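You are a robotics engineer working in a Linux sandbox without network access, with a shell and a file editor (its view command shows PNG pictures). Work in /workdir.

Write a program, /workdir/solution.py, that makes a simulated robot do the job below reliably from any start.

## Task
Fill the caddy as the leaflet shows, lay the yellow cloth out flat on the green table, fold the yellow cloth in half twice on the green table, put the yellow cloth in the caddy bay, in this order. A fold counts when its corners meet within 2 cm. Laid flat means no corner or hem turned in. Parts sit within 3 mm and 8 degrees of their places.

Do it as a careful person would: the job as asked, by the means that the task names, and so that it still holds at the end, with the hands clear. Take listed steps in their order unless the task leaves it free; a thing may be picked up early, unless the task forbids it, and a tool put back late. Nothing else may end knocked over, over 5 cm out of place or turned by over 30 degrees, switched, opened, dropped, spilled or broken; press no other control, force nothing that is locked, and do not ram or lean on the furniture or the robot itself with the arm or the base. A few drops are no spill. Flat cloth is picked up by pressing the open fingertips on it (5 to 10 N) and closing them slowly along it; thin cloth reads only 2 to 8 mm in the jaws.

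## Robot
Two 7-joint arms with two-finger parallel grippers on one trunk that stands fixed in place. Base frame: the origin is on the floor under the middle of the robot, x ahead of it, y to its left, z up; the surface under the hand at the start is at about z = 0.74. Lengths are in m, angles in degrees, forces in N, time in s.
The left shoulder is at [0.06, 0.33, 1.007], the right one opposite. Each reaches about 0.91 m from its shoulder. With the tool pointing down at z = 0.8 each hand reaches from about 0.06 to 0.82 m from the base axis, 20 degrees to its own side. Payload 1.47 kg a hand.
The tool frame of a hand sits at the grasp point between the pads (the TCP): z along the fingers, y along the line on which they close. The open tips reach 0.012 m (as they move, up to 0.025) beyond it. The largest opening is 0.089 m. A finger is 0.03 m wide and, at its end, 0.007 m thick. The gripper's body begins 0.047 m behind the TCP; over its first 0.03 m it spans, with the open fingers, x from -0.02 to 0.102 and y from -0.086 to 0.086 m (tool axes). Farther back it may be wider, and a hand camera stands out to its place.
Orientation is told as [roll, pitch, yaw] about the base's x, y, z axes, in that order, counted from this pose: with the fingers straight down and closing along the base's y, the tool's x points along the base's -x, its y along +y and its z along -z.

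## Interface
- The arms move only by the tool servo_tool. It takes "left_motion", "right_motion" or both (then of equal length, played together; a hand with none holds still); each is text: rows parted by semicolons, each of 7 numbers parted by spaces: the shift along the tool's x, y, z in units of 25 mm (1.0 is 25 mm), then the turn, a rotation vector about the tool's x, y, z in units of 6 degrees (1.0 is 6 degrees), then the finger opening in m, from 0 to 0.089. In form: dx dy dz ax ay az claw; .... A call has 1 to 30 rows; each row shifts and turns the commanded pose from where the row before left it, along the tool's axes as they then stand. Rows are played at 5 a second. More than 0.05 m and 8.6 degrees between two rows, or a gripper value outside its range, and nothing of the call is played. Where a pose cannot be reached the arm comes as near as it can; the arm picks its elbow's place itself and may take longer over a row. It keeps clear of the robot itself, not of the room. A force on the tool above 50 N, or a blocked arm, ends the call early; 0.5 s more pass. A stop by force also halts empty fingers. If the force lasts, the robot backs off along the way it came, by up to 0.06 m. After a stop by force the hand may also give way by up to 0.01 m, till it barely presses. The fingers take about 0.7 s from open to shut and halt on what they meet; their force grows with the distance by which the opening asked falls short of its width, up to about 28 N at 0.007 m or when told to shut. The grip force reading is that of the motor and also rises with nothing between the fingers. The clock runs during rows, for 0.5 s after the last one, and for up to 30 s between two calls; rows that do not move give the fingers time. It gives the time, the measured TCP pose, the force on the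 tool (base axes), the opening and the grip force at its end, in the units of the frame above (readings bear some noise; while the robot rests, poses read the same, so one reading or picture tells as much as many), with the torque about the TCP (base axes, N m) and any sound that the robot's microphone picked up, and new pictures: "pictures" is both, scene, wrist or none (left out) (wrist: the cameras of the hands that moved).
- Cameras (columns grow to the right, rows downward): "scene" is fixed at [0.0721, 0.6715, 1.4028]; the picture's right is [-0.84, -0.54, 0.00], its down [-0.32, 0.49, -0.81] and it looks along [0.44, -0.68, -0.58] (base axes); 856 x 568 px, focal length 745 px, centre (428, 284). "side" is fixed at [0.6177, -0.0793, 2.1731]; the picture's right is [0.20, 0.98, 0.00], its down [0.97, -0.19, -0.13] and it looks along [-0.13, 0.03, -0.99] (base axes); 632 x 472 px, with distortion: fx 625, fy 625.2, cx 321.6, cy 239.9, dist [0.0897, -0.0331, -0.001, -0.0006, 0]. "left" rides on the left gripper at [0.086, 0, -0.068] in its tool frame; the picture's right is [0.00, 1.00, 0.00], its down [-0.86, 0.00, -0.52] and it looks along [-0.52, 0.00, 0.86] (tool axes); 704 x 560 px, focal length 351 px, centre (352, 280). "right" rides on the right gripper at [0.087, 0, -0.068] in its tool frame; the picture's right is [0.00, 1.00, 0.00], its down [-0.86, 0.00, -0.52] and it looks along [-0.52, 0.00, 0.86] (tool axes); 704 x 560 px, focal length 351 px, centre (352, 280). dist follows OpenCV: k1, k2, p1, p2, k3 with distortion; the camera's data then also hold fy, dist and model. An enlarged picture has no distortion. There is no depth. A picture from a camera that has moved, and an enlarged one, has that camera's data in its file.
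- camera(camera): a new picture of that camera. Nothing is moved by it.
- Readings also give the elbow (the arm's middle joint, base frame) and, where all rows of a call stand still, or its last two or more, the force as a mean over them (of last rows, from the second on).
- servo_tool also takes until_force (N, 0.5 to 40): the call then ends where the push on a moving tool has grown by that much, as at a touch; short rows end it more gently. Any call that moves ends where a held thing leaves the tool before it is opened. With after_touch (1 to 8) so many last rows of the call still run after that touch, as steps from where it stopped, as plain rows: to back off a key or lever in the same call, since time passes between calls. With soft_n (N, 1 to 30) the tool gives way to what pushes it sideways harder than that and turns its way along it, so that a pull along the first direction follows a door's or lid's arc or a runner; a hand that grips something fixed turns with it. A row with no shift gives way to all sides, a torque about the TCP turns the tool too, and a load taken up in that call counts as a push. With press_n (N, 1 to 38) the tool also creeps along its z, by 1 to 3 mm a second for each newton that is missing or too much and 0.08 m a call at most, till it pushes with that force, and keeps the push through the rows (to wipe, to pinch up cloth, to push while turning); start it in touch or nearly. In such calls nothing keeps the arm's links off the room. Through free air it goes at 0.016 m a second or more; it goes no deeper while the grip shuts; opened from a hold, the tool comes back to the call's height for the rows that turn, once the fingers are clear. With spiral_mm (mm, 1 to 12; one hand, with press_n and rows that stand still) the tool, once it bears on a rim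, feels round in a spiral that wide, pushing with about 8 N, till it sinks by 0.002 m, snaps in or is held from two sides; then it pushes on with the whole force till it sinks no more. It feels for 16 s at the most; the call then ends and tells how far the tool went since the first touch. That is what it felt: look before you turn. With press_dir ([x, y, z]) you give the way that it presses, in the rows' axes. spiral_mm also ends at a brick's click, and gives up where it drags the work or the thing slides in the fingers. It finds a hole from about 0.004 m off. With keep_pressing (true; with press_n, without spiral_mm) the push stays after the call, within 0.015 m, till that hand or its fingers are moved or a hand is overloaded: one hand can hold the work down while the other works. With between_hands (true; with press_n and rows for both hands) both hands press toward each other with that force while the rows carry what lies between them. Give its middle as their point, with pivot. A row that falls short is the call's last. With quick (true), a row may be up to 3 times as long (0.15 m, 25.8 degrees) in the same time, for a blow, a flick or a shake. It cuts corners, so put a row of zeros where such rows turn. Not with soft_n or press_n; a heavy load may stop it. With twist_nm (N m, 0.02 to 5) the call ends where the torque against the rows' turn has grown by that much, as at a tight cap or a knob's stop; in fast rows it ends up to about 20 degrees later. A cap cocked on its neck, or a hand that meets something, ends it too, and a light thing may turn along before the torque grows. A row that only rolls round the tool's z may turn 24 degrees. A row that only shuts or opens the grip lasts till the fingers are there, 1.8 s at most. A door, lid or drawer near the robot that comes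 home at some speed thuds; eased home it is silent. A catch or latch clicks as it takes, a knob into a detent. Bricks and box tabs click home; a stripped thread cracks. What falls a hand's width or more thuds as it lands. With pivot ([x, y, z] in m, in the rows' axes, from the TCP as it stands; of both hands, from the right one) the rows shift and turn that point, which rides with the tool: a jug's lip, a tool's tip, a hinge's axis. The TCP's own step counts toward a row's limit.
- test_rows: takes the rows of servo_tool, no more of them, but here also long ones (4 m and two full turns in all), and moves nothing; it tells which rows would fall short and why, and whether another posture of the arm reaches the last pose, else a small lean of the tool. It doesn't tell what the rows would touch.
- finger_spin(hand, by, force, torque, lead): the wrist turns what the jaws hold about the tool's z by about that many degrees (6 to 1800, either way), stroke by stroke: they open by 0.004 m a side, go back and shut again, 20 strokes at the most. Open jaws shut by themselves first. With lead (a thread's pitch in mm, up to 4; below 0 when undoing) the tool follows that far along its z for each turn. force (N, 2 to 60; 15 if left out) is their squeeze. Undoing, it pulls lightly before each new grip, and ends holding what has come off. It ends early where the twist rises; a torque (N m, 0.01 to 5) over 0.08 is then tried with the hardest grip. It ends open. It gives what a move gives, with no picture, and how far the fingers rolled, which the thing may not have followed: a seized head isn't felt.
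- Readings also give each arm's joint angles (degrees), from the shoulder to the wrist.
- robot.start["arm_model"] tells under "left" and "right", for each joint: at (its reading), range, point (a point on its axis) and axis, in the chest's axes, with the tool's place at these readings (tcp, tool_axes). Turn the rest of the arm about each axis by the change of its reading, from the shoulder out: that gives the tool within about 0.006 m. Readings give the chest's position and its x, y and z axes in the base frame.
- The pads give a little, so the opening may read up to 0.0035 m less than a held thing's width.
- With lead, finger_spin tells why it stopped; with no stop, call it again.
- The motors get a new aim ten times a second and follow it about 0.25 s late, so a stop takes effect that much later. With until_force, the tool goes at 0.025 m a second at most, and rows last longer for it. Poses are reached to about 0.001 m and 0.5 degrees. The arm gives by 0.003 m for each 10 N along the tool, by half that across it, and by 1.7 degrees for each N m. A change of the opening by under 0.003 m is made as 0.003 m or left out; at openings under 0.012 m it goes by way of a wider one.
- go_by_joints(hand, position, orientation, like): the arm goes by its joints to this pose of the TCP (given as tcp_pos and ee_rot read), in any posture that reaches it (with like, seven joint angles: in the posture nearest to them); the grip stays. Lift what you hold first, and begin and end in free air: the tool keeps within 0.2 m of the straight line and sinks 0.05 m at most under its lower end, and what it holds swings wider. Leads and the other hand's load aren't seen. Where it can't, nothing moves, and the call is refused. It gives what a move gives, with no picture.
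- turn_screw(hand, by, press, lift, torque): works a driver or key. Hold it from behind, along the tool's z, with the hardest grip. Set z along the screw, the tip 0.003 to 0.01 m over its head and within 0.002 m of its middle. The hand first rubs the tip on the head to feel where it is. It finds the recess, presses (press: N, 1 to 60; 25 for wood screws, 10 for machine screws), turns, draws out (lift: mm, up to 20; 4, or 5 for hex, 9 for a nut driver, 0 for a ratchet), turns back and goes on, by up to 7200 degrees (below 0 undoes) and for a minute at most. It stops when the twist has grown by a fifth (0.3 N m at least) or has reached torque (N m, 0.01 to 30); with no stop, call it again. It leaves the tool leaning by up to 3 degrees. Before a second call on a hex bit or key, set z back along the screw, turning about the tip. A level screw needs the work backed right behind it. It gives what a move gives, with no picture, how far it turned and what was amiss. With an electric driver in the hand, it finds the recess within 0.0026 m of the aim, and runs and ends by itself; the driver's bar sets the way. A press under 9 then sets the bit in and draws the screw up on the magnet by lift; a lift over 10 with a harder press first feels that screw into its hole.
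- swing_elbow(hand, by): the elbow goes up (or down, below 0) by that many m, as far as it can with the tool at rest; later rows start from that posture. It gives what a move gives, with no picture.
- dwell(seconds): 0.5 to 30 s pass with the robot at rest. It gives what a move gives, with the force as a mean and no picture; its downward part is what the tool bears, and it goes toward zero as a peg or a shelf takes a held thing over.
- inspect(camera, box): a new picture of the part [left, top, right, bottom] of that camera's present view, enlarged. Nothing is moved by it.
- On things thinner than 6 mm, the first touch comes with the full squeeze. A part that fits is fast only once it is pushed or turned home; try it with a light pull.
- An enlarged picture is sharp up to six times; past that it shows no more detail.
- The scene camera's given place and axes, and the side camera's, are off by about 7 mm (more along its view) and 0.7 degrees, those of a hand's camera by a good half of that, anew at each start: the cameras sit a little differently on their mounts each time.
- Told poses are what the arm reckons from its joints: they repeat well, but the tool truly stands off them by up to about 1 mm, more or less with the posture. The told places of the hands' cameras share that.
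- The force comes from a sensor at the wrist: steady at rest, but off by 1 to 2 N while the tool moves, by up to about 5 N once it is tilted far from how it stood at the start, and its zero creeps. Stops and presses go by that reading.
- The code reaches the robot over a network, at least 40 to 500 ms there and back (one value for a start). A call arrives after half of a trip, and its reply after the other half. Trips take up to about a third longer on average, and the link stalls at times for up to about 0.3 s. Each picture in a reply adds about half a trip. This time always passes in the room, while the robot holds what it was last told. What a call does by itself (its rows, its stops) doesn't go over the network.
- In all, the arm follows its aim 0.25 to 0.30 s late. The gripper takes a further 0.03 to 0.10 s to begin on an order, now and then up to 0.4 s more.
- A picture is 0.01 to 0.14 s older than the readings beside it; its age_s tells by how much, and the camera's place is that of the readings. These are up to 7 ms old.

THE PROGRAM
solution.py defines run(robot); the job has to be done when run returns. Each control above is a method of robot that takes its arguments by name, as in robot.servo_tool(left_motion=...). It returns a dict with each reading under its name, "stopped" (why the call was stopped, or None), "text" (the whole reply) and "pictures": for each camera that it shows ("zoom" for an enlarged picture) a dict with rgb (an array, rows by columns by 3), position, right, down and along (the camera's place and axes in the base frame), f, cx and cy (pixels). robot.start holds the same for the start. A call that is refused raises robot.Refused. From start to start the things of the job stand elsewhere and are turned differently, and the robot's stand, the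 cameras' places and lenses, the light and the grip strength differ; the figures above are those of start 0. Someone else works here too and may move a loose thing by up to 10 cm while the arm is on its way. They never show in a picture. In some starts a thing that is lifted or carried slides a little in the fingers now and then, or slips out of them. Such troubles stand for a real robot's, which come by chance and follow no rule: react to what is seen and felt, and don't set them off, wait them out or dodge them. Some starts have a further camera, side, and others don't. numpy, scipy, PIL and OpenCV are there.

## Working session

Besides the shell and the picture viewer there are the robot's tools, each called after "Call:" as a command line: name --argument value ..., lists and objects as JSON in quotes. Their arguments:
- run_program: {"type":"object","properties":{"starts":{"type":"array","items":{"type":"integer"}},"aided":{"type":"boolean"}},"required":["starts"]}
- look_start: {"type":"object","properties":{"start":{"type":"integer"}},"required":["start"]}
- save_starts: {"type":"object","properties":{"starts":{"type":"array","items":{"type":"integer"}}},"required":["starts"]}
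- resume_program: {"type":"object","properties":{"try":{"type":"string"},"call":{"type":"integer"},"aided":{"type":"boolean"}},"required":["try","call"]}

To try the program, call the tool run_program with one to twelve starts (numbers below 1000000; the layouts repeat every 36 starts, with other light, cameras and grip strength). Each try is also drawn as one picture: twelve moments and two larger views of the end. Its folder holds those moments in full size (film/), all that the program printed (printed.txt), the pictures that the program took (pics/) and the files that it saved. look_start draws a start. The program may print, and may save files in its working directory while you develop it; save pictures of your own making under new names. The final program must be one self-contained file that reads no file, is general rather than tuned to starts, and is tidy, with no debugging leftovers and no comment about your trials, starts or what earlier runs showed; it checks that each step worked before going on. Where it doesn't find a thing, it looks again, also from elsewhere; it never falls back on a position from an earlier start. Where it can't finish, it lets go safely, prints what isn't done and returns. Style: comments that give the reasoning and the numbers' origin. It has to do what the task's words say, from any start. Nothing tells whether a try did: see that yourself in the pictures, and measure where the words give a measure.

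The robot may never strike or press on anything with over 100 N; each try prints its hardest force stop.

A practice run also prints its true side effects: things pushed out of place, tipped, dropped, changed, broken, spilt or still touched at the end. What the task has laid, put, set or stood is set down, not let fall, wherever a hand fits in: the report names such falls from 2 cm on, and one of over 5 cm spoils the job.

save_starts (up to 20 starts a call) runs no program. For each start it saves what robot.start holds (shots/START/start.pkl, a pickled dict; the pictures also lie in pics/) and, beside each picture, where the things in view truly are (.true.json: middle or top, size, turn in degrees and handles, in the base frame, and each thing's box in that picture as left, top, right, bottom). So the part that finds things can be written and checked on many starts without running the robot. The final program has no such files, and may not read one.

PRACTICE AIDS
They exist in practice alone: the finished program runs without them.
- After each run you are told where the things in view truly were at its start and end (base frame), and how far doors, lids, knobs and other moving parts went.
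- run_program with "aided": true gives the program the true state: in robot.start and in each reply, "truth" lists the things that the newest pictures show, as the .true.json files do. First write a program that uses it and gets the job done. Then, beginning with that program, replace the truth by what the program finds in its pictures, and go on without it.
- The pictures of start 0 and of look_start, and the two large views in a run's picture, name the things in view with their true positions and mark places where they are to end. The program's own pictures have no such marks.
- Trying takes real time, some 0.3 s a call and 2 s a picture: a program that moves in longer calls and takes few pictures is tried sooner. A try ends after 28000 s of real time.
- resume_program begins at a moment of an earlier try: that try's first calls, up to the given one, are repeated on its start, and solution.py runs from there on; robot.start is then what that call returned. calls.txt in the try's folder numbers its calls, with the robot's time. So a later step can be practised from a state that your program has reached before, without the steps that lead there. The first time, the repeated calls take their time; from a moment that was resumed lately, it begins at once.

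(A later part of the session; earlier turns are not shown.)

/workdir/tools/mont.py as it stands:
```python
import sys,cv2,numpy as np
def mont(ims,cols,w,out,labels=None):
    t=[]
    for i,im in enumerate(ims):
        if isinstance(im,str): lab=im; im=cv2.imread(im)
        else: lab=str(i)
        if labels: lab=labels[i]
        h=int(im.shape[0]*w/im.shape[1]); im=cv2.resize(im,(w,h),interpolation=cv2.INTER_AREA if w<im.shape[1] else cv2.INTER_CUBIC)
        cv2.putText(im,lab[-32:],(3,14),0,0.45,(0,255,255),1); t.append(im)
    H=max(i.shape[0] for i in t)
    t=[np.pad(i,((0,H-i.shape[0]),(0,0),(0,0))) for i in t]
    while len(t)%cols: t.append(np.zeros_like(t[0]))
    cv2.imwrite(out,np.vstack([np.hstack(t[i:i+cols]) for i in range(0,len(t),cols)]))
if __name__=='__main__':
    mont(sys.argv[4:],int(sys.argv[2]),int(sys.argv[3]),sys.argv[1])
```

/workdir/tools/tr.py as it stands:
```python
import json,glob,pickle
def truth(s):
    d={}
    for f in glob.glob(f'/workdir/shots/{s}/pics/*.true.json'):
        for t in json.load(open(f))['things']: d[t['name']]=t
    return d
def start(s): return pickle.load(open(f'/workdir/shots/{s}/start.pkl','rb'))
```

```bash
cd /workdir; python3 -c "
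import sys; sys.path.insert(0,'tools')
from tr import *
import numpy as np
names=['black cream jar','brown cream jar','red cream jar','round dauber','small cleaner bottle','proofing spray can','suede rubber pack','lace pack']
allp=[]
for s in range(36):
    d=truth(s); c=np.array(d['wooden caddy']['centre'][:2])
    P=np.array([d[n]['centre'][:2] for n in names]); 
    D=np.linalg.norm(P[:,None]-P[None],axis=2)+np.eye(8)
    rs=np.linalg.norm(P-[.06,-.33],axis=1); 
    print(s,'mind %.3f'%D.min(),'maxr %.3f minr %.3f'%(rs.max(),rs.min()),'rel',(P-c).min(0).round(3),(P-c).max(0).round(3),'leaf',d.get('leaflet'),'cloth rel',(np.array(d['yellow cloth']['centre'][:2])-c).round(3))
"
python3 - <<'E'
import cv2,numpy as np,sys
sys.path.insert(0,'/workdir/tools')
from mont import mont
mont([f'/workdir/shots/{s}/pics/000_scene.png' for s in range(16,36)],4,480,'/workdir/v/a.png')
E
```

```text
0 mind 0.082 maxr 0.567 minr 0.255 rel [-0.174 -0.361] [ 0.144 -0.177] leaf None cloth rel [-0.045  0.335]
1 mind 0.085 maxr 0.643 minr 0.256 rel [-0.167 -0.375] [ 0.248 -0.198] leaf {'name': 'leaflet', 'centre': [0.763, 0.126, 0.873], 'size': [0.42, 0.193, 0.265], 'yaw': -92.0, 'tilt': 0, 'foot_top_z': [0.74, 1.005], 'box': [0, 327, 389, 560]} cloth rel [0.08  0.276]
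2 mind 0.075 maxr 0.602 minr 0.314 rel [-0.163 -0.374] [ 0.128 -0.176] leaf None cloth rel [0.031 0.359]
3 mind 0.075 maxr 0.735 minr 0.359 rel [-0.139 -0.353] [ 0.255 -0.178] leaf None cloth rel [0.07 0.39]
4 mind 0.053 maxr 0.649 minr 0.280 rel [-0.145 -0.374] [ 0.229 -0.195] leaf {'name': 'leaflet', 'centre': [0.839, -0.057, 0.873], 'size': [0.42, 0.193, 0.265], 'yaw': -93.0, 'tilt': 0, 'foot_top_z': [0.74, 1.005], 'box': [0, 338, 304, 560]} cloth rel [-0.032  0.341]
5 mind 0.072 maxr 0.690 minr 0.409 rel [-0.124 -0.376] [ 0.162 -0.165] leaf None cloth rel [0.095 0.296]
6 mind 0.065 maxr 0.656 minr 0.279 rel [-0.198 -0.36 ] [ 0.185 -0.165] leaf {'name': 'leaflet', 'centre': [0.848, -0.035, 0.873], 'size': [0.42, 0.193, 0.265], 'yaw': -84.0, 'tilt': 0, 'foot_top_z': [0.74, 1.005], 'box': [0, 372, 342, 560]} cloth rel [0.009 0.309]
7 mind 0.071 maxr 0.698 minr 0.408 rel [-0.114 -0.357] [ 0.173 -0.165] leaf {'name': 'leaflet', 'centre': [0.894, -0.085, 0.873], 'size': [0.42, 0.193, 0.265], 'yaw': -83.0, 'tilt': 0, 'foot_top_z': [0.74, 1.005], 'box': [0, 392, 325, 560]} cloth rel [-0.053  0.34 ]
8 mind 0.060 maxr 0.679 minr 0.362 rel [-0.116 -0.391] [ 0.203 -0.172] leaf None cloth rel [0.051 0.341]
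9 mind 0.068 maxr 0.712 minr 0.393 rel [-0.13  -0.393] [ 0.191 -0.177] leaf None cloth rel [0.054 0.374]
10 mind 0.063 maxr 0.625 minr 0.311 rel [-0.163 -0.311] [ 0.155 -0.169] leaf None cloth rel [-0.007  0.303]
11 mind 0.054 maxr 0.716 minr 0.341 rel [-0.143 -0.332] [ 0.243 -0.169] leaf None cloth rel [0.065 0.313]
12 mind 0.065 maxr 0.750 minr 0.354 rel [-0.126 -0.349] [ 0.274 -0.161] leaf None cloth rel [0.098 0.317]
13 mind 0.057 maxr 0.667 minr 0.305 rel [-0.165 -0.344] [ 0.183 -0.183] leaf None cloth rel [0.057 0.284]
14 mind 0.063 maxr 0.693 minr 0.319 rel [-0.157 -0.345] [ 0.196 -0.128] leaf None cloth rel [0.008 0.347]
15 mind 0.066 maxr 0.689 minr 0.340 rel [-0.148 -0.374] [ 0.219 -0.171] leaf None cloth rel [-0.015  0.321]
16 mind 0.075 maxr 0.603 minr 0.258 rel [-0.117 -0.401] [ 0.19  -0.097] leaf {'name': 'leaflet', 'centre': [0.762, -0.034, 0.873], 'size': [0.42, 0.193, 0.265], 'yaw': -90.0, 'tilt': 0, 'foot_top_z': [0.74, 1.005], 'box': [0, 352, 367, 560]} cloth rel [0.002 0.293]
17 mind 0.066 maxr 0.577 minr 0.275 rel [-0.145 -0.335] [ 0.157 -0.183] leaf None cloth rel [0.077 0.349]
18 mind 0.072 maxr 0.722 minr 0.391 rel [-0.132 -0.414] [ 0.202 -0.172] leaf None cloth rel [0.049 0.334]
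19 mind 0.065 maxr 0.581 minr 0.313 rel [-0.157 -0.367] [ 0.101 -0.161] leaf None cloth rel [0.033 0.309]
20 mind 0.076 maxr 0.653 minr 0.310 rel [-0.16  -0.343] [ 0.176 -0.166] leaf None cloth rel [0.067 0.369]
21 mind 0.076 maxr 0.694 minr 0.271 rel [-0.184 -0.368] [ 0.273 -0.166] leaf {'name': 'leaflet', 'centre': [0.785, -0.07, 0.873], 'size': [0.42, 0.193, 0.265], 'yaw': -95.0, 'tilt': 0, 'foot_top_z': [0.74, 1.005], 'box': [8, 324, 500, 560]} cloth rel [0.059 0.318]
22 mind 0.070 maxr 0.771 minr 0.493 rel [-0.118 -0.385] [ 0.192 -0.138] leaf None cloth rel [-0.024  0.348]
23 mind 0.081 maxr 0.791 minr 0.314 rel [-0.179 -0.402] [ 0.304 -0.166] leaf None cloth rel [0.079 0.316]
24 mind 0.078 maxr 0.732 minr 0.345 rel [-0.152 -0.378] [ 0.259 -0.175] leaf None cloth rel [0.011 0.308]
25 mind 0.076 maxr 0.691 minr 0.358 rel [-0.166 -0.386] [ 0.147 -0.166] leaf None cloth rel [0.015 0.273]
26 mind 0.066 maxr 0.680 minr 0.346 rel [-0.129 -0.377] [ 0.208 -0.171] leaf {'name': 'leaflet', 'centre': [0.849, -0.08, 0.873], 'size': [0.42, 0.193, 0.265], 'yaw': -89.0, 'tilt': 0, 'foot_top_z': [0.74, 1.005], 'box': [0, 383, 309, 560]} cloth rel [0.064 0.316]
27 mind 0.085 maxr 0.625 minr 0.268 rel [-0.157 -0.388] [ 0.194 -0.154] leaf {'name': 'leaflet', 'centre': [0.818, -0.142, 0.873], 'size': [0.42, 0.193, 0.265], 'yaw': -90.0, 'tilt': 0, 'foot_top_z': [0.74, 1.005], 'box': [0, 351, 289, 542]} cloth rel [0.06  0.301]
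28 mind 0.068 maxr 0.601 minr 0.268 rel [-0.155 -0.423] [ 0.181 -0.178] leaf {'name': 'leaflet', 'centre': [0.786, 0.097, 0.873], 'size': [0.42, 0.193, 0.265], 'yaw': -92.0, 'tilt': 0, 'foot_top_z': [0.74, 1.005], 'box': [143, 335, 491, 560]} cloth rel [0.004 0.309]
29 mind 0.075 maxr 0.722 minr 0.333 rel [-0.172 -0.396] [ 0.249 -0.176] leaf {'name': 'leaflet', 'centre': [0.819, -0.128, 0.873], 'size': [0.42, 0.193, 0.265], 'yaw': -89.0, 'tilt': 0, 'foot_top_z': [0.74, 1.005], 'box': [0, 384, 397, 560]} cloth rel [0.008 0.362]
30 mind 0.063 maxr 0.619 minr 0.259 rel [-0.163 -0.389] [ 0.197 -0.218] leaf {'name': 'leaflet', 'centre': [0.801, -0.041, 0.873], 'size': [0.42, 0.193, 0.265], 'yaw': -97.0, 'tilt': 0, 'foot_top_z': [0.74, 1.005], 'box': [0, 341, 360, 556]} cloth rel [-0.039  0.334]
31 mind 0.061 maxr 0.852 minr 0.408 rel [-0.171 -0.407] [ 0.281 -0.185] leaf None cloth rel [0.067 0.397]
32 mind 0.083 maxr 0.779 minr 0.424 rel [-0.147 -0.397] [ 0.209 -0.201] leaf None cloth rel [-0.005  0.33 ]
33 mind 0.077 maxr 0.776 minr 0.376 rel [-0.125 -0.432] [ 0.301 -0.162] leaf None cloth rel [0.    0.325]
34 mind 0.083 maxr 0.706 minr 0.350 rel [-0.176 -0.313] [ 0.176 -0.164] leaf None cloth rel [-0.024  0.318]
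35 mind 0.079 maxr 0.611 minr 0.243 rel [-0.146 -0.371] [ 0.241 -0.181] leaf None cloth rel [-0.002  0.397]
```

View /workdir/v/a.png

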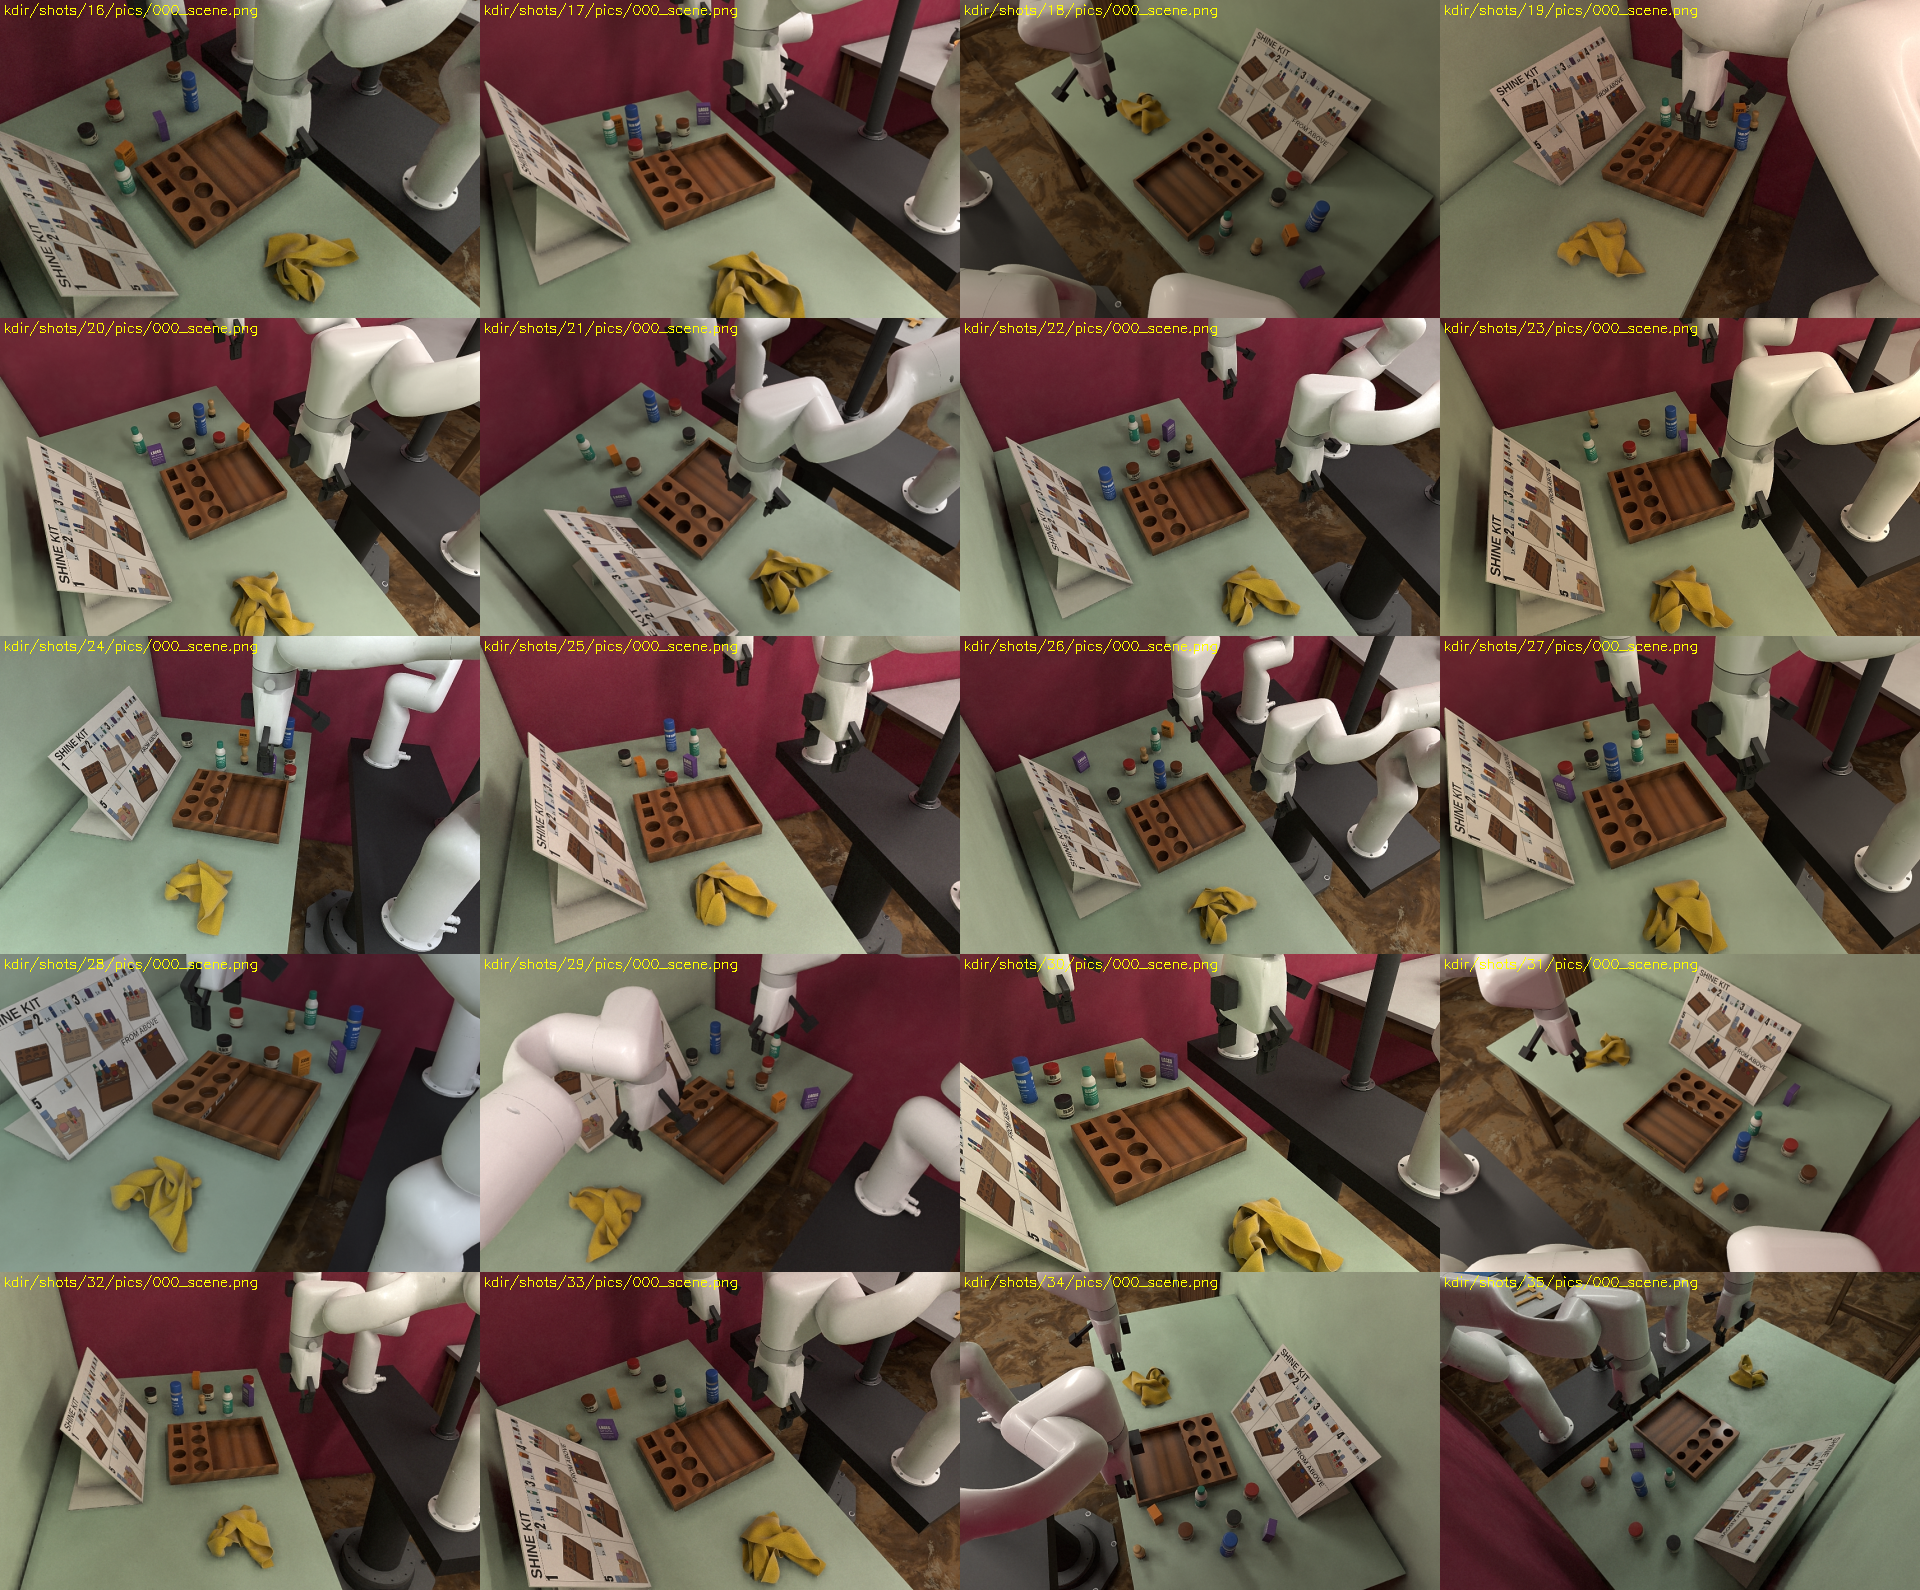

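```bash
cd /workdir; cat > lib0.py <<'E'
import numpy as np, cv2, time
from scipy.spatial.transform import Rotation as Rot
R0=np.diag([-1.,1.,-1.])
def rpy(r=0,p=0,y=0): return Rot.from_euler('xyz',[r,p,y],degrees=True).as_matrix()@R0
class Bot:
    def __init__(s,robot):
        s.r=robot; s.last=robot.start; s.claw={h:0.089 for h in('left','right')}
    def pose(s,h): return np.array(s.last[h+'_tcp_pos'],float), rpy(*s.last[h+'_ee_rot'])
    def rows(s,h,p,R,claw=None,step=0.04,astep=8,n=None):
        p0,Ra=s.pose(h); p=np.array(p,float)
        if R is None: R=Ra
        if claw is None: claw=s.claw[h]
        rv=Rot.from_matrix(Ra.T@R).as_rotvec()
        if n is None: n=int(max(1,np.ceil(np.linalg.norm(p-p0)/step),np.ceil(np.degrees(np.linalg.norm(rv))/astep)))
        out=[]
        for i in range(n):
            Ri=Ra@Rot.from_rotvec(rv*i/n).as_matrix()
            d=Ri.T@(p-p0)/n/0.025
            out.append(list(d)+list(np.degrees(rv)/n/6)+[claw])
        s.claw[h]=claw
        return out
    def txt(s,rows): return ';'.join(' '.join('%.5f'%v for v in r) for r in rows)
    def move(s,h,p,R=None,claw=None,step=0.04,astep=8,n=None,**kw):
        rows=s.rows(h,p,R,claw,step,astep,n)
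        for i in range(0,len(rows),30):
            s.last=s.r.servo_tool(**{h+'_motion':s.txt(rows[i:i+30])},**kw)
        return s.last
E
cat lib0.py > solution.py; cat >> solution.py <<'E'
def run(robot):
    b=Bot(robot)
    print(robot.start.get('truth'))
    r=robot.inspect(camera='scene',box=[150,45,440,325]); print(r['text']); print({k:(v if k!='rgb' else v.shape) for k,v in r['pictures']['zoom'].items()})
    r=b.move('left',[0.40,0.35,1.05],rpy()); print(r['text'])
    r=b.move('right',[0.55,-0.06,1.0],rpy(0,-15,0),pictures='wrist'); print(r['text']); print(r.keys())
    r=robot.inspect(camera='right',box=[200,150,500,400]); print(r['text'])
    r=b.move('right',[0.55,-0.06,0.95],rpy(0,30,0),pictures='wrist'); print(r['text'])
    r=robot.inspect(camera='right',box=[200,150,500,400]); print(r['text'])
    r=b.move('right',[0.55,-0.06,0.88],rpy(0,0,0),pictures='wrist'); print(r['text'])
    print(robot.test_rows(right_motion='-20 0 0 0 0 0 0.05'))
    print(robot.test_rows(right_motion='0 0 0 0 0 15 0.05;0 0 0 0 0 15 0.05;0 0 0 0 0 15 0.05;0 0 0 0 0 15 0.05'))
    r=robot.inspect(camera='side',box=[200,350,460,472]); print(r['text'])
E
```

```text
(no output)
```

Call:
run_program --starts '[0]' --aided true

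```text
start 0: the program ran to its end; ended at 11 s after 10 calls; force stops 0; side effects: none; picture: runs/003_start0/film.png
truly, at the start (base frame, m): black cream jar middle [0.624, -0.269, 0.765], turned 148.0 degrees; brown cream jar middle [0.366, -0.242, 0.765], turned 126.0 degrees; red cream jar middle [0.53, -0.237, 0.765], turned -140.0 degrees; round dauber middle [0.543, -0.324, 0.775], turned -176.0 degrees; small cleaner bottle middle [0.306, -0.398, 0.796], turned -63.0 degrees; proofing spray can middle [0.452, -0.28, 0.801], turned -170.0 degrees; suede rubber pack middle [0.471, -0.421, 0.77], turned 37.0 degrees; lace pack middle [0.381, -0.323, 0.776], turned -64.0 degrees; yellow cloth middle [0.435, 0.275, 0.761], its own corners [[0.502, 0.338, 0.75], [0.496, 0.23, 0.741], [0.489, 0.199, 0.741], [0.344, 0.357, 0.741]], 23% lying open; green table top [0.62, 0.08, 0.74], turned -90.0 degrees; caddy bay top [0.422, -0.06, 0.746], turned -90.0 degrees; wooden caddy middle [0.48, -0.06, 0.758], turned -90.0 degrees
truly, at the end (base frame, m): black cream jar middle [0.624, -0.269, 0.765], turned 148.0 degrees; brown cream jar middle [0.366, -0.242, 0.765], turned 126.0 degrees; red cream jar middle [0.53, -0.237, 0.765], turned -140.0 degrees; round dauber middle [0.543, -0.324, 0.775], turned -176.0 degrees; small cleaner bottle middle [0.306, -0.398, 0.796], turned -63.0 degrees; proofing spray can middle [0.452, -0.28, 0.801], turned -170.0 degrees; suede rubber pack middle [0.471, -0.421, 0.77], turned 37.0 degrees; lace pack middle [0.381, -0.323, 0.776], turned -64.0 degrees; yellow cloth middle [0.435, 0.275, 0.761], its own corners [[0.502, 0.338, 0.75], [0.496, 0.23, 0.741], [0.489, 0.199, 0.741], [0.344, 0.357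, 0.741]], 23% lying open; green table top [0.62, 0.08, 0.74], turned -90.0 degrees; caddy bay top [0.422, -0.06, 0.746], turned -90.0 degrees; wooden caddy middle [0.48, -0.06, 0.758], turned -90.0 degrees; leaflet middle [0.82, -0.129, 0.873], turned -96.0 degrees
, 0.68], 'yaw': -90.0}, {'name': 'caddy bay', 'top': [0.422, -0.06, 0.746], 'size': [0.232, 0.18], 'yaw': -90.0}, {'name': 'wooden caddy', 'centre': [0.48, -0.06, 0.758], 'size': [0.246, 0.309, 0.036], 'yaw': -90.0, 'tilt': 0, 'foot_top_z': [0.74, 0.776]}, {'name': 'leaflet', 'centre': [0.82, -0.129, 0.873], 'size': [0.42, 0.193, 0.265], 'yaw': -96.0, 'tilt': 0, 'foot_top_z': [0.74, 1.005]}], 'pictures': {}}
{'stopped': None, 'text': 'every row is in reach', 'every row is in reach': '', 'truth': [{'name': 'black cream jar', 'centre': [0.624, -0.269, 0.765], 'size': [0.041, 0.041, 0.05], 'yaw': 148.0, 'tilt': 0, 'foot_top_z': [0.74, 0.79]}, {'name': 'brown cream jar', 'centre': [0.366, -0.242, 0.765], 'size': [0.041, 0.041, 0.05], 'yaw': 126.0, 'tilt': 0, 'foot_top_z': [0.74, 0.79]}, {'name': 'red cream jar', 'centre': [0.53, -0.237, 0.765], 'size': [0.041, 0.041, 0.05], 'yaw': -140.0, 'tilt': 0, 'foot_top_z': [0.74, 0.79]}, {'name': 'round dauber', 'centre': [0.543, -0.324, 0.775], 'size': [0.029, 0.029, 0.07], 'yaw': -176.0, 'tilt': 0, 'foot_top_z': [0.74, 0.81]}, {'name': 'small cleaner bottle', 'centre': [0.306, -0.398, 0.796], 'size': [0.034, 0.034, 0.112], 'yaw': -63.0, 'tilt': 0, 'foot_top_z': [0.74, 0.852]}, {'name': 'proofing spray can', 'centre': [0.452, -0.28, 0.801], 'size': [0.038, 0.038, 0.122], 'yaw': -170.0, 'tilt': 0, 'foot_top_z': [0.74, 0.862]}, {'name': 'suede rubber pack', 'centre': [0.471, -0.421, 0.77], 'size': [0.038, 0.026, 0.06], 'yaw': 37.0, 'tilt': 0, 'foot_top_z': [0.74, 0.8]}, {'name':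 'lace pack', 'centre': [0.381, -0.323, 0.776], 'size': [0.044, 0.022, 0.072], 'yaw': -64.0, 'tilt': 0, 'foot_top_z': [0.74, 0.812]}, {'name': 'yellow cloth', 'centre': [0.435, 0.275, 0.761], 'corners': [[0.489, 0.199, 0.741], [0.502, 0.338, 0.75], [0.344, 0.357, 0.741], [0.386, 0.203, 0.751]], 'top_z': 0.801, 'own_corners': [[0.502, 0.338, 0.75], [0.496, 0.23, 0.741], [0.489, 0.199, 0.741], [0.344, 0.357, 0.741]], 'lies_open': 0.23}, {'name': 'green table', 'top': [0.62, 0.08, 0.74], 'size': [1.28, 0.68], 'yaw': -90.0}, {'name': 'caddy bay', 'top': [0.422, -0.06, 0.746], 'size': [0.232, 0.18], 'yaw': -90.0}, {'name': 'wooden caddy', 'centre': [0.48, -0.06, 0.758], 'size': [0.246, 0.309, 0.036], 'yaw': -90.0, 'tilt': 0, 'foot_top_z': [0.74, 0.776]}, {'name': 'leaflet', 'centre': [0.82, -0.129, 0.873], 'size': [0.42, 0.193, 0.265], 'yaw': -96.0, 'tilt': 0, 'foot_top_z': [0.74, 1.005]}], 'pictures': {}}
2.45 times; it has an f, cx and cy of its own
```

```bash
cd /workdir; ls -R runs/003_start0; cat runs/003_start0/calls.txt; cut -c1-400 runs/003_start0/printed.txt | head -120
```

```text
runs/003_start0:
calls.txt
film
film.png
pics
printed.txt
solution.py

runs/003_start0/film:
00_0s.png
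01_0s.png
02_5s.png
03_5s.png
04_5s.png
05_5s.png
06_10s.png
07_10s.png
08_10s.png
09_10s.png
10_11s.png
11_11s.png

runs/003_start0/pics:
000_left.json
000_left.png
000_right.json
000_right.png
000_scene.json
000_scene.png
000_side.json
000_side.png
001_zoom.json
001_zoom.png
003_right.json
003_right.png
004_zoom.json
004_zoom.png
006_right.json
006_right.png
007_zoom.json
007_zoom.png
008_right.json
008_right.png
012_zoom.json
012_zoom.png
1 0.2 s inspect
2 2.5 s servo_tool
3 4.6 s servo_tool
4 5.0 s inspect
5 7.3 s servo_tool
6 7.7 s inspect
7 9.4 s servo_tool
8 9.8 s test_rows
9 10.1 s test_rows
10 10.3 s inspect
[{'name': 'black cream jar', 'centre': [0.624, -0.269, 0.765], 'size': [0.041, 0.041, 0.05], 'yaw': 148.0, 'tilt': 0, 'foot_top_z': [0.74, 0.79]}, {'name': 'brown cream jar', 'centre': [0.366, -0.242, 0.765], 'size': [0.041, 0.041, 0.05], 'yaw': 126.0, 'tilt': 0, 'foot_top_z': [0.74, 0.79]}, {'name': 'red cream jar', 'centre': [0.53, -0.237, 0.765], 'size': [0.041, 0.041, 0.05], 'yaw': -140.0, 'ti
2.03 times; it has an f, cx and cy of its own
{'position': array([0.0721, 0.6715, 1.4028]), 'right': array([-0.8385, -0.5449,  0.    ]), 'down': array([-0.318 ,  0.4894, -0.812 ]), 'along': array([ 0.4424, -0.6808, -0.5837]), 'f': 1511.2, 'cx': 697.8, 'cy': 484.8, 'age_s': 0.044, 'rgb': (568, 856, 3)}
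clock: 2.5
left_tcp_pos: [0.4001, 0.3506, 1.0494]
left_ee_rot: [-0.2, 0.0, -0.1]
left_contact_force: [0.2, -0.2, 0.4]
left_torque: [0.02, 0.03, 0.0]
left_grip_width: 0.0887
left_grasp_force: 0.1
left_joint angles: [31.3, -31.1, -27.0, 128.6, -13.6, 79.9, -169.9]
left_elbow: [-0.0231, 0.4079, 1.2818]
right_tcp_pos: [0.3994, -0.2338, 1.0572]
right_ee_rot: [0.0, -0.1, 0.0]
right_contact_force: [0.1, -0.1, 0.3]
right_torque: [0.01, 0.01, 0.0]
right_grip_width: 0.0887
right_grasp_force: 0.1
right_joint angles: [76.2, -38.5, -43.9, 124.6, -25.7, 85.6, -138.7]
right_elbow: [0.0589, -0.487, 1.2601]
left joints allow a turn about the tool's z of: [70.0, -360.0]
chest position: [0.0002, -0.0001, 1.0072]
chest axes: [[1.0, 0.0001, -0.0001], [-0.0001, 1.0, 0.0001], [0.0001, -0.0001, 1.0]]
clock: 4.6
left_tcp_pos: [0.3998, 0.3501, 1.05]
left_ee_rot: [0.0, 0.0, 0.0]
left_contact_force: [-0.1, 0.5, 0.3]
left_torque: [-0.08, -0.01, 0.0]
left_grip_width: 0.0887
left_grasp_force: 0.0
left_joint angles: [31.3, -31.2, -26.8, 128.6, -13.7, 80.0, -169.7]
left_elbow: [-0.0231, 0.4079, 1.2818]
right_tcp_pos: [0.5501, -0.0593, 0.9998]
right_ee_rot: [0.1, -14.8, -0.2]
right_contact_force: [-0.7, 0.2, 0.1]
right_torque: [-0.01, -0.08, 0.0]
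right_grip_width: 0.0887
right_grasp_force: 0.1
right_joint angles: [87.4, 12.9, -60.5, 107.3, 5.2, 53.2, -153.6]
right_elbow: [0.11, -0.241, 1.2868]
right joints allow a turn about the tool's z of: [360.0, -20.0]
chest position: [-0.0, 0.0001, 1.0072]
chest axes: [[1.0, 0.0001, 0.0001], [-0.0001, 1.0, 0.0], [-0.0001, 0.0, 1.0]]
dict_keys(['stopped', 'text', 'clock', 'left_tcp_pos', 'left_ee_rot', 'left_contact_force', 'left_torque', 'left_grip_width', 'left_grasp_force', 'left_joint angles', 'left_elbow', 'right_tcp_pos', 'right_ee_rot', 'right_contact_force', 'right_torque', 'right_grip_width', 'right_grasp_force', 'right_joint angles', 'right_elbow', "right joints allow a turn about the tool's z of", 'chest position', 
2.24 times; it has an f, cx and cy of its own
clock: 7.3
left_tcp_pos: [0.4, 0.3497, 1.0499]
left_ee_rot: [0.0, 0.0, 0.0]
left_contact_force: [0.3, -0.1, 0.1]
left_torque: [0.02, 0.06, 0.0]
left_grip_width: 0.0887
left_grasp_force: 0.0
left_joint angles: [31.3, -31.2, -26.8, 128.6, -13.7, 80.0, -169.7]
left_elbow: [-0.0231, 0.4079, 1.2818]
right_tcp_pos: [0.5504, -0.0608, 0.9498]
right_ee_rot: [-0.4, 29.8, -0.3]
right_contact_force: [0.2, 0.0, 0.1]
right_torque: [-0.02, 0.01, 0.02]
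right_grip_width: 0.0887
right_grasp_force: 0.1
right_joint angles: [39.4, 52.7, -37.5, 47.4, 35.7, 116.0, -165.8]
right_elbow: [0.28, -0.1912, 1.1519]
right joints allow a turn about the tool's z of: [350.0, -10.0]
chest position: [0.0002, -0.0001, 1.0072]
chest axes: [[1.0, 0.0, -0.0001], [0.0, 1.0, 0.0], [0.0001, 0.0, 1.0]]
2.24 times; it has an f, cx and cy of its own
clock: 9.4
left_tcp_pos: [0.3999, 0.3498, 1.0499]
left_ee_rot: [0.0, 0.0, 0.0]
left_contact_force: [0.4, 0.4, 0.4]
left_torque: [-0.06, 0.07, 0.0]
left_grip_width: 0.0887
left_grasp_force: 0.0
left_joint angles: [31.3, -31.1, -26.8, 128.6, -13.7, 80.0, -169.7]
left_elbow: [-0.0231, 0.4079, 1.2818]
right_tcp_pos: [0.55, -0.0594, 0.8809]
right_ee_rot: [0.3, 0.2, 0.0]
right_contact_force: [-0.2, -0.2, -0.1]
right_torque: [0.01, -0.04, -0.01]
right_grip_width: 0.0887
right_grasp_force: 0.0
right_joint angles: [71.9, 32.1, -51.4, 101.5, 28.9, 60.5, -170.0]
right_elbow: [0.1561, -0.1681, 1.238]
right joints allow a turn about the tool's z of: [360.0, -10.0]
chest position: [0.0001, -0.0001, 1.0072]
chest axes: [[1.0, -0.0001, 0.0], [0.0001, 1.0, 0.0001], [0.0, -0.0001, 1.0]]
{'stopped': None, 'text': 'right hand would fall short: row 1 (row 1: the arm is stretched; short by 0.33 m and 0.0 degrees; no clear posture reaches the last pose from here)', 'right hand would fall short': 'row 1 (row 1: the arm is stretched; short by 0.33 m and 0.0 degrees; no clear posture reaches the last pose from here)', 'truth': [{'name': 'black cream jar', 'centre': [0.624, -0.269, 0.765]
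{'stopped': None, 'text': 'every row is in reach', 'every row is in reach': '', 'truth': [{'name': 'black cream jar', 'centre': [0.624, -0.269, 0.765], 'size': [0.041, 0.041, 0.05], 'yaw': 148.0, 'tilt': 0, 'foot_top_z': [0.74, 0.79]}, {'name': 'brown cream jar', 'centre': [0.366, -0.242, 0.765], 'size': [0.041, 0.041, 0.05], 'yaw': 126.0, 'tilt': 0, 'foot_top_z': [0.74, 0.79]}, {'name': 'red crea
2.45 times; it has an f, cx and cy of its own
```

View /workdir/runs/003_start0/pics/001_zoom.png

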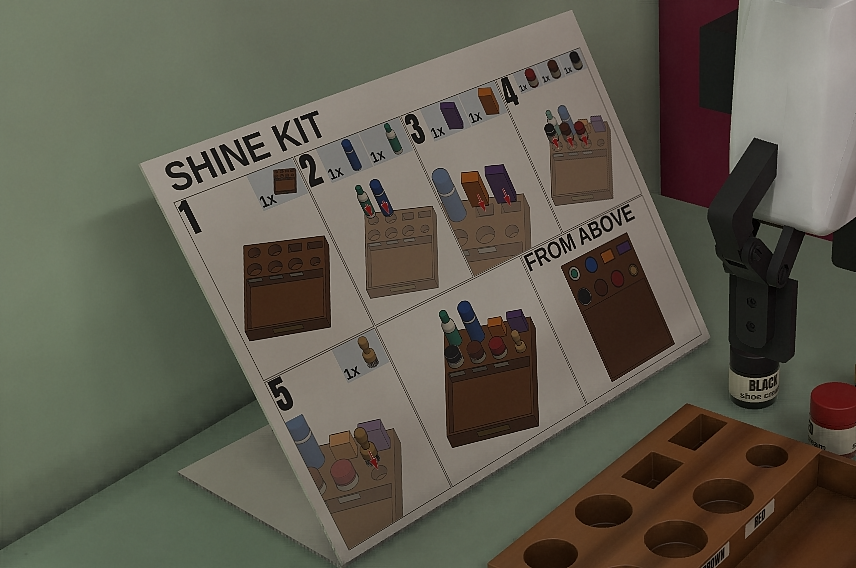

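```bash
cd /workdir; python3 tools/mont.py v/a.png 3 660 runs/003_start0/pics/{003_right,004_zoom,006_right,007_zoom,008_right,012_zoom}.png
```

```text
(no output)
```

View /workdir/v/a.png

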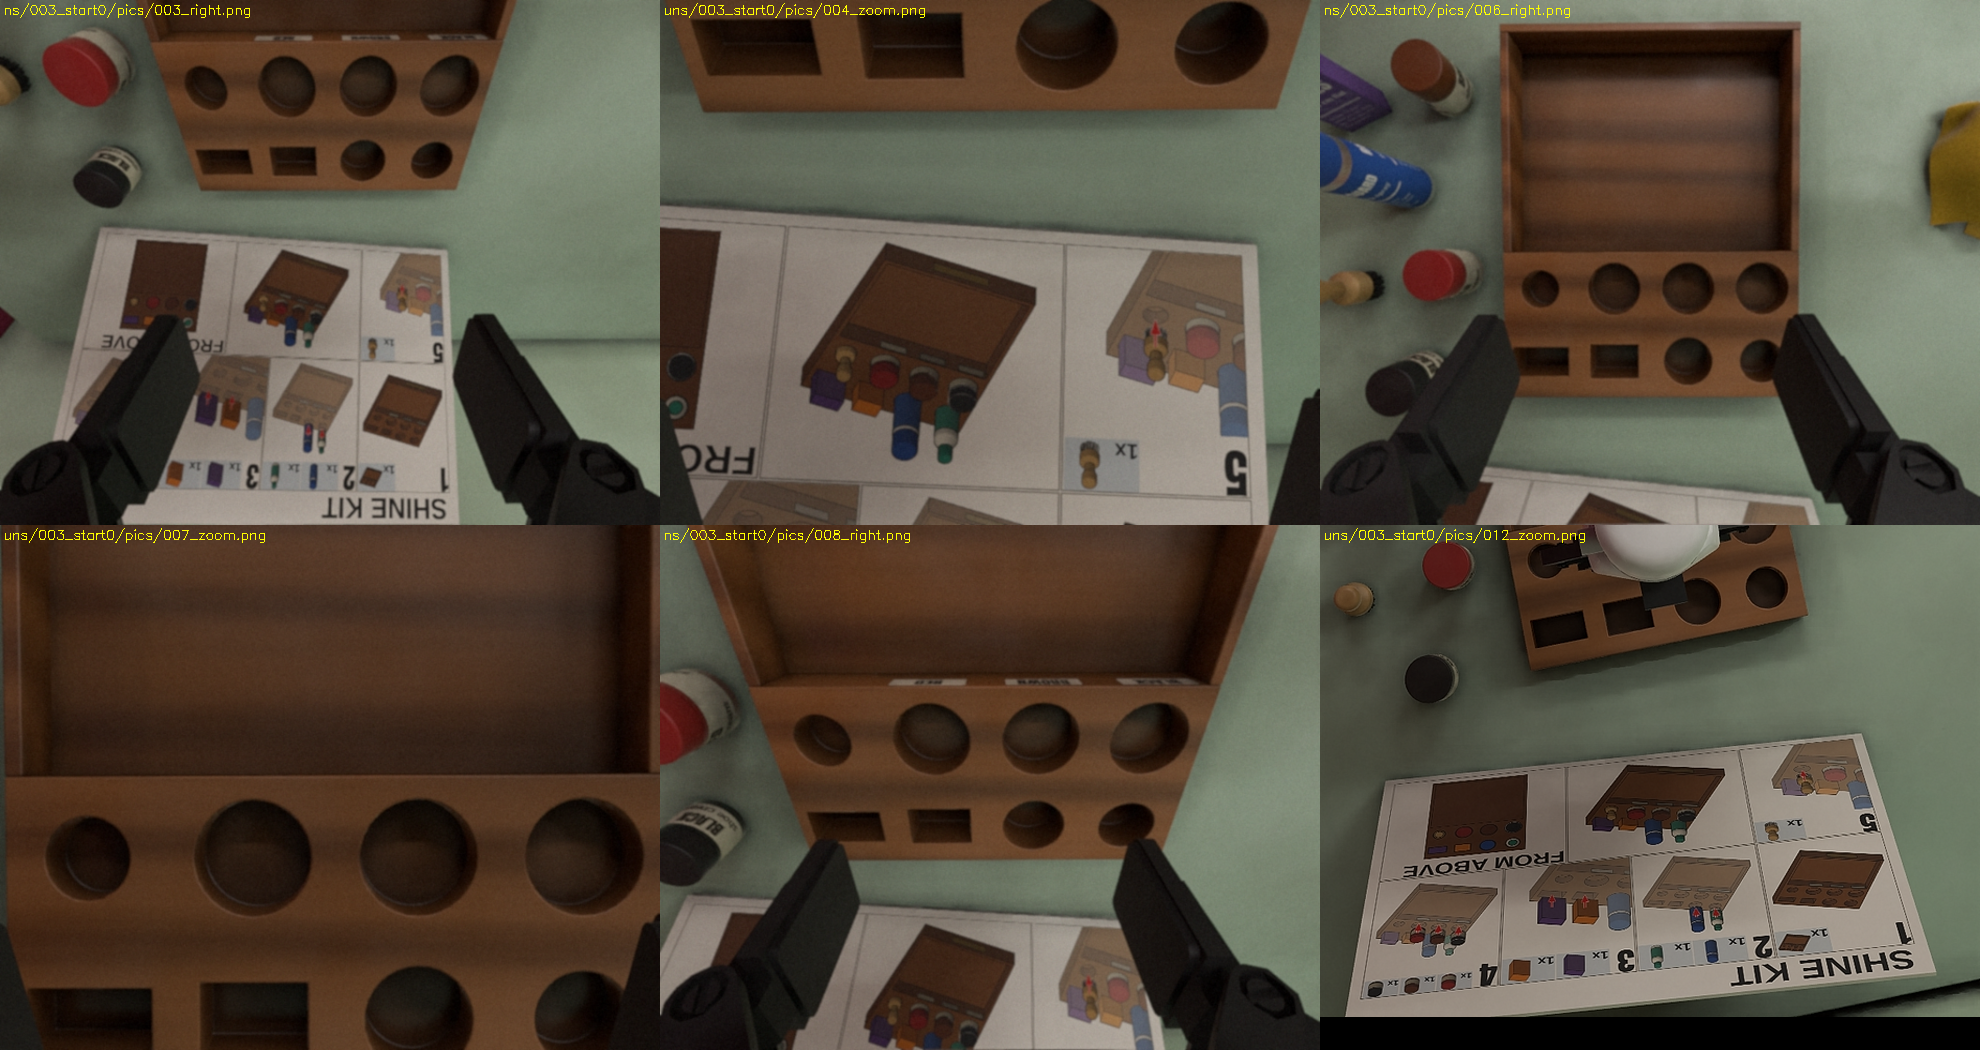

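View /workdir/runs/003_start0/film.png

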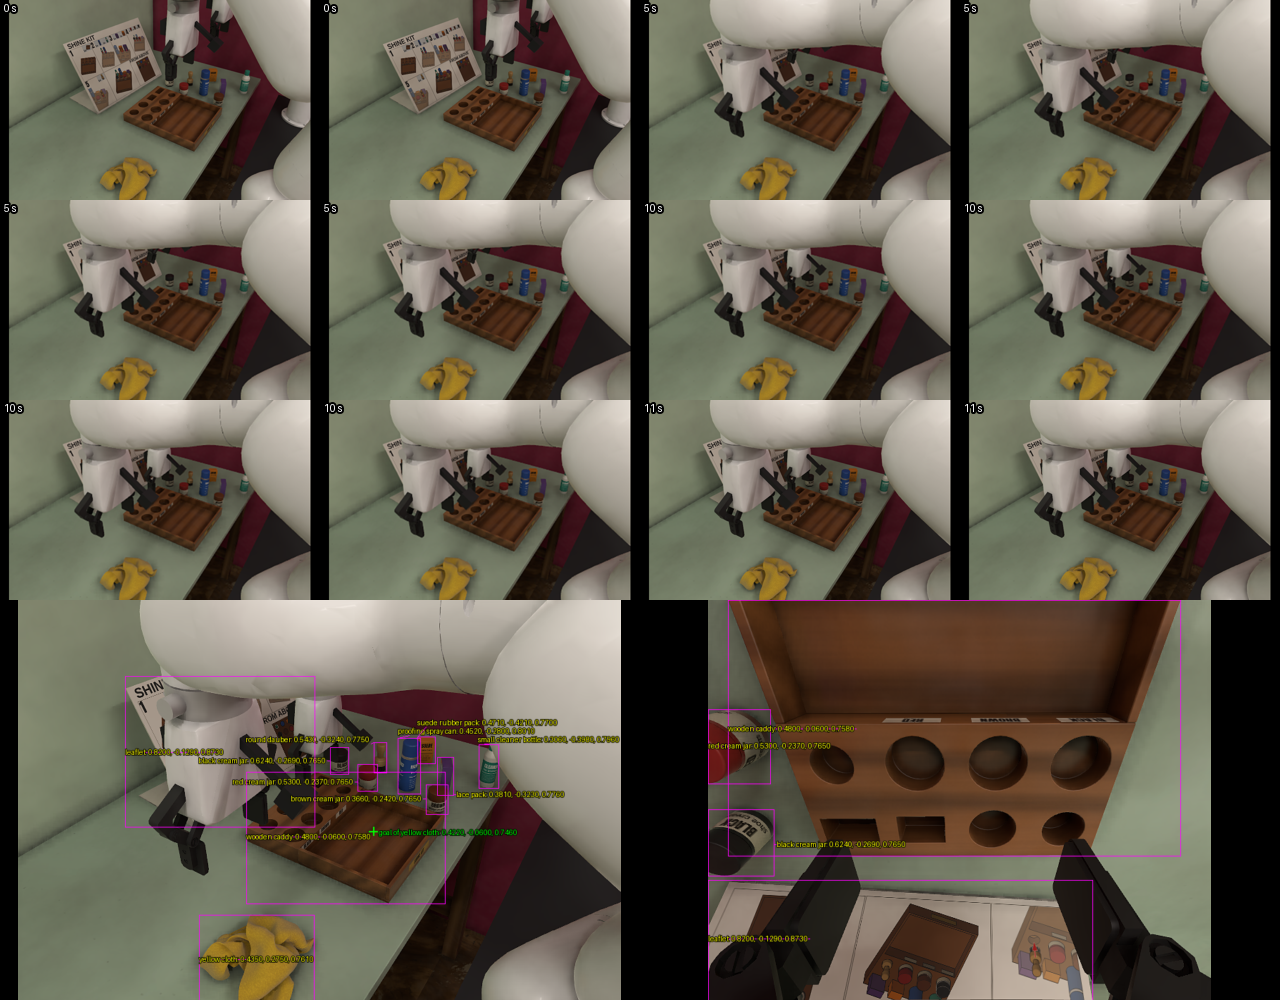

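```bash
cd /workdir; cat > lib0.py <<'E'
import numpy as np, cv2, time, pickle
from scipy.spatial.transform import Rotation as Rot
np.set_printoptions(precision=4,suppress=True,linewidth=160)
R0=np.diag([-1.,1.,-1.])
def rpy(r=0,p=0,y=0): return Rot.from_euler('xyz',[r,p,y],degrees=True).as_matrix()@R0
def look(z,xh):
    z=np.array(z,float); z/=np.linalg.norm(z); x=np.array(xh,float); x-=z*(x@z); x/=np.linalg.norm(x); return np.column_stack([x,np.cross(z,x),z])
class Bot:
    def __init__(s,robot):
        s.r=robot; s.last=robot.start; s.claw={h:(0.0 if s.last[h+'_grip_width']<0.015 else s.last[h+'_grip_width']) for h in('left','right')}; s.n=0
    def pose(s,h): return np.array(s.last[h+'_tcp_pos'],float), rpy(*s.last[h+'_ee_rot'])
    def count(s,h,p,R,step,astep):
        p0,Ra=s.pose(h)
        if R is None: R=Ra
        rv=Rot.from_matrix(Ra.T@R).as_rotvec()
        return int(max(1,np.ceil(np.linalg.norm(np.array(p)-p0)/step),np.ceil(np.degrees(np.linalg.norm(rv))/astep)))
    def path(s,h,poses,claw=None):
        p0,Ra=s.pose(h); out=[]
        if claw is None: claw=s.claw[h]
        for i,(p,R) in enumerate(poses):
            if R is None: R=Ra
            p=np.array(p,float)
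            out.append(list(Ra.T@(p-p0)/0.025)+list(np.degrees(Rot.from_matrix(Ra.T@R).as_rotvec())/6)+[claw[i] if np.ndim(claw) else claw]); p0,Ra=p,R
        s.claw[h]=out[-1][6]
        return out
    def rows(s,h,p,R,claw=None,step=0.04,astep=8,n=None):
        p0,Ra=s.pose(h); p=np.array(p,float)
        if R is None: R=Ra
        rv=Rot.from_matrix(Ra.T@R).as_rotvec()
        if n is None: n=s.count(h,p,R,step,astep)
        return s.path(h,[(p0+(p-p0)*i/n,Ra@Rot.from_rotvec(rv*i/n).as_matrix()) for i in range(1,n+1)],claw)
    def txt(s,rows): return ';'.join(' '.join('%.5f'%v for v in r) for r in rows)
    def play(s,rows,**kw):
        n=len(next(iter(rows.values())))
        for i in range(0,n,30):
            k=dict(kw)
            if i+30<n: k.pop('pictures',None)
            s.last=s.r.servo_tool(**{h+'_motion':s.txt(r[i:i+30]) for h,r in rows.items()},**k)
            if s.last['stopped']: print('STOP',s.last['stopped']); break
        return s.last
    def move(s,h,p,R=None,claw=None,step=0.04,astep=8,n=None,**kw):
        return s.play({h:s.rows(h,p,R,claw,step,astep,n)},**kw)
    def move2(s,pl,Rl,pr,Rr,claw=None,step=0.04,astep=8,**kw):
        n=max(s.count('left',pl,Rl,step,astep),s.count('right',pr,Rr,step,astep))
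        return s.play({'left':s.rows('left',pl,Rl,claw,n=n),'right':s.rows('right',pr,Rr,claw,n=n)},**kw)
    def grip(s,h,w,n=1,**kw):
        ws=np.linspace(s.claw[h],w,n+1)[1:]; s.claw[h]=w
        return s.play({h:[[0]*6+[x] for x in ws]},**kw)
    def thing(s,name):
        for t in s.last.get('truth',[]):
            if t['name']==name: return t
    def say(s,tag,h='left'):
        c=s.thing('yellow cloth')
        print(tag,'t',s.last['clock'],h,s.last[h+'_tcp_pos'],s.last[h+'_ee_rot'],'F',s.last[h+'_contact_force'],'w',s.last[h+'_grip_width'],s.last[h+'_grasp_force'],(c['own_corners'],c['lies_open']) if c else None)
    def snap(s,cam,name):
        r=s.r.camera(camera=cam); s.last={**s.last,**r}; p=r['pictures'][cam]
        s.n+=1; cv2.imwrite('%02d_%s.png'%(s.n,name),p['rgb'][...,::-1]); return p
E
cat lib0.py > solution.py; cat >> solution.py <<'E'
def run(robot):
    b=Bot(robot)
    b.move('right',[0.40,-0.1,1.0],look([0,1,-0.3],[0,0,1]))
    b.say('r','right')
    b.move('left',[0.37,0.335,0.85],rpy(0,0,45),claw=0.04); b.snap('left','above')
    b.move('left',[0.362,0.335,0.77]); 
    b.move('left',[0.362,0.335,0.745],until_force=3); b.say('touch'); b.snap('left','touch')
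    r=b.grip('left',0.0,n=10,press_n=7); b.say('pinch'); print(r['text']); b.snap('left','pinch')
    b.move('left',[0.362,0.335,0.80],step=0.02); b.snap('left','lift'); b.say('lift')
    b.move('left',[0.42,0.30,1.22],rpy(0,0,45)); b.snap('right','hang'); b.snap('scene','hang'); b.say('hang')
    b.move('left',[0.42,0.30,1.22],rpy(0,0,135)); b.snap('right','hang'); b.say('hang')
    b.move('left',[0.42,0.55,1.20]);
    b.move('left',[0.42,0.55,1.13]);
    b.move('left',[0.42,0.15,0.80],step=0.02); b.snap('side','drag'); b.snap('scene','drag'); b.say('drag')
E
```

```text
(no output)
```

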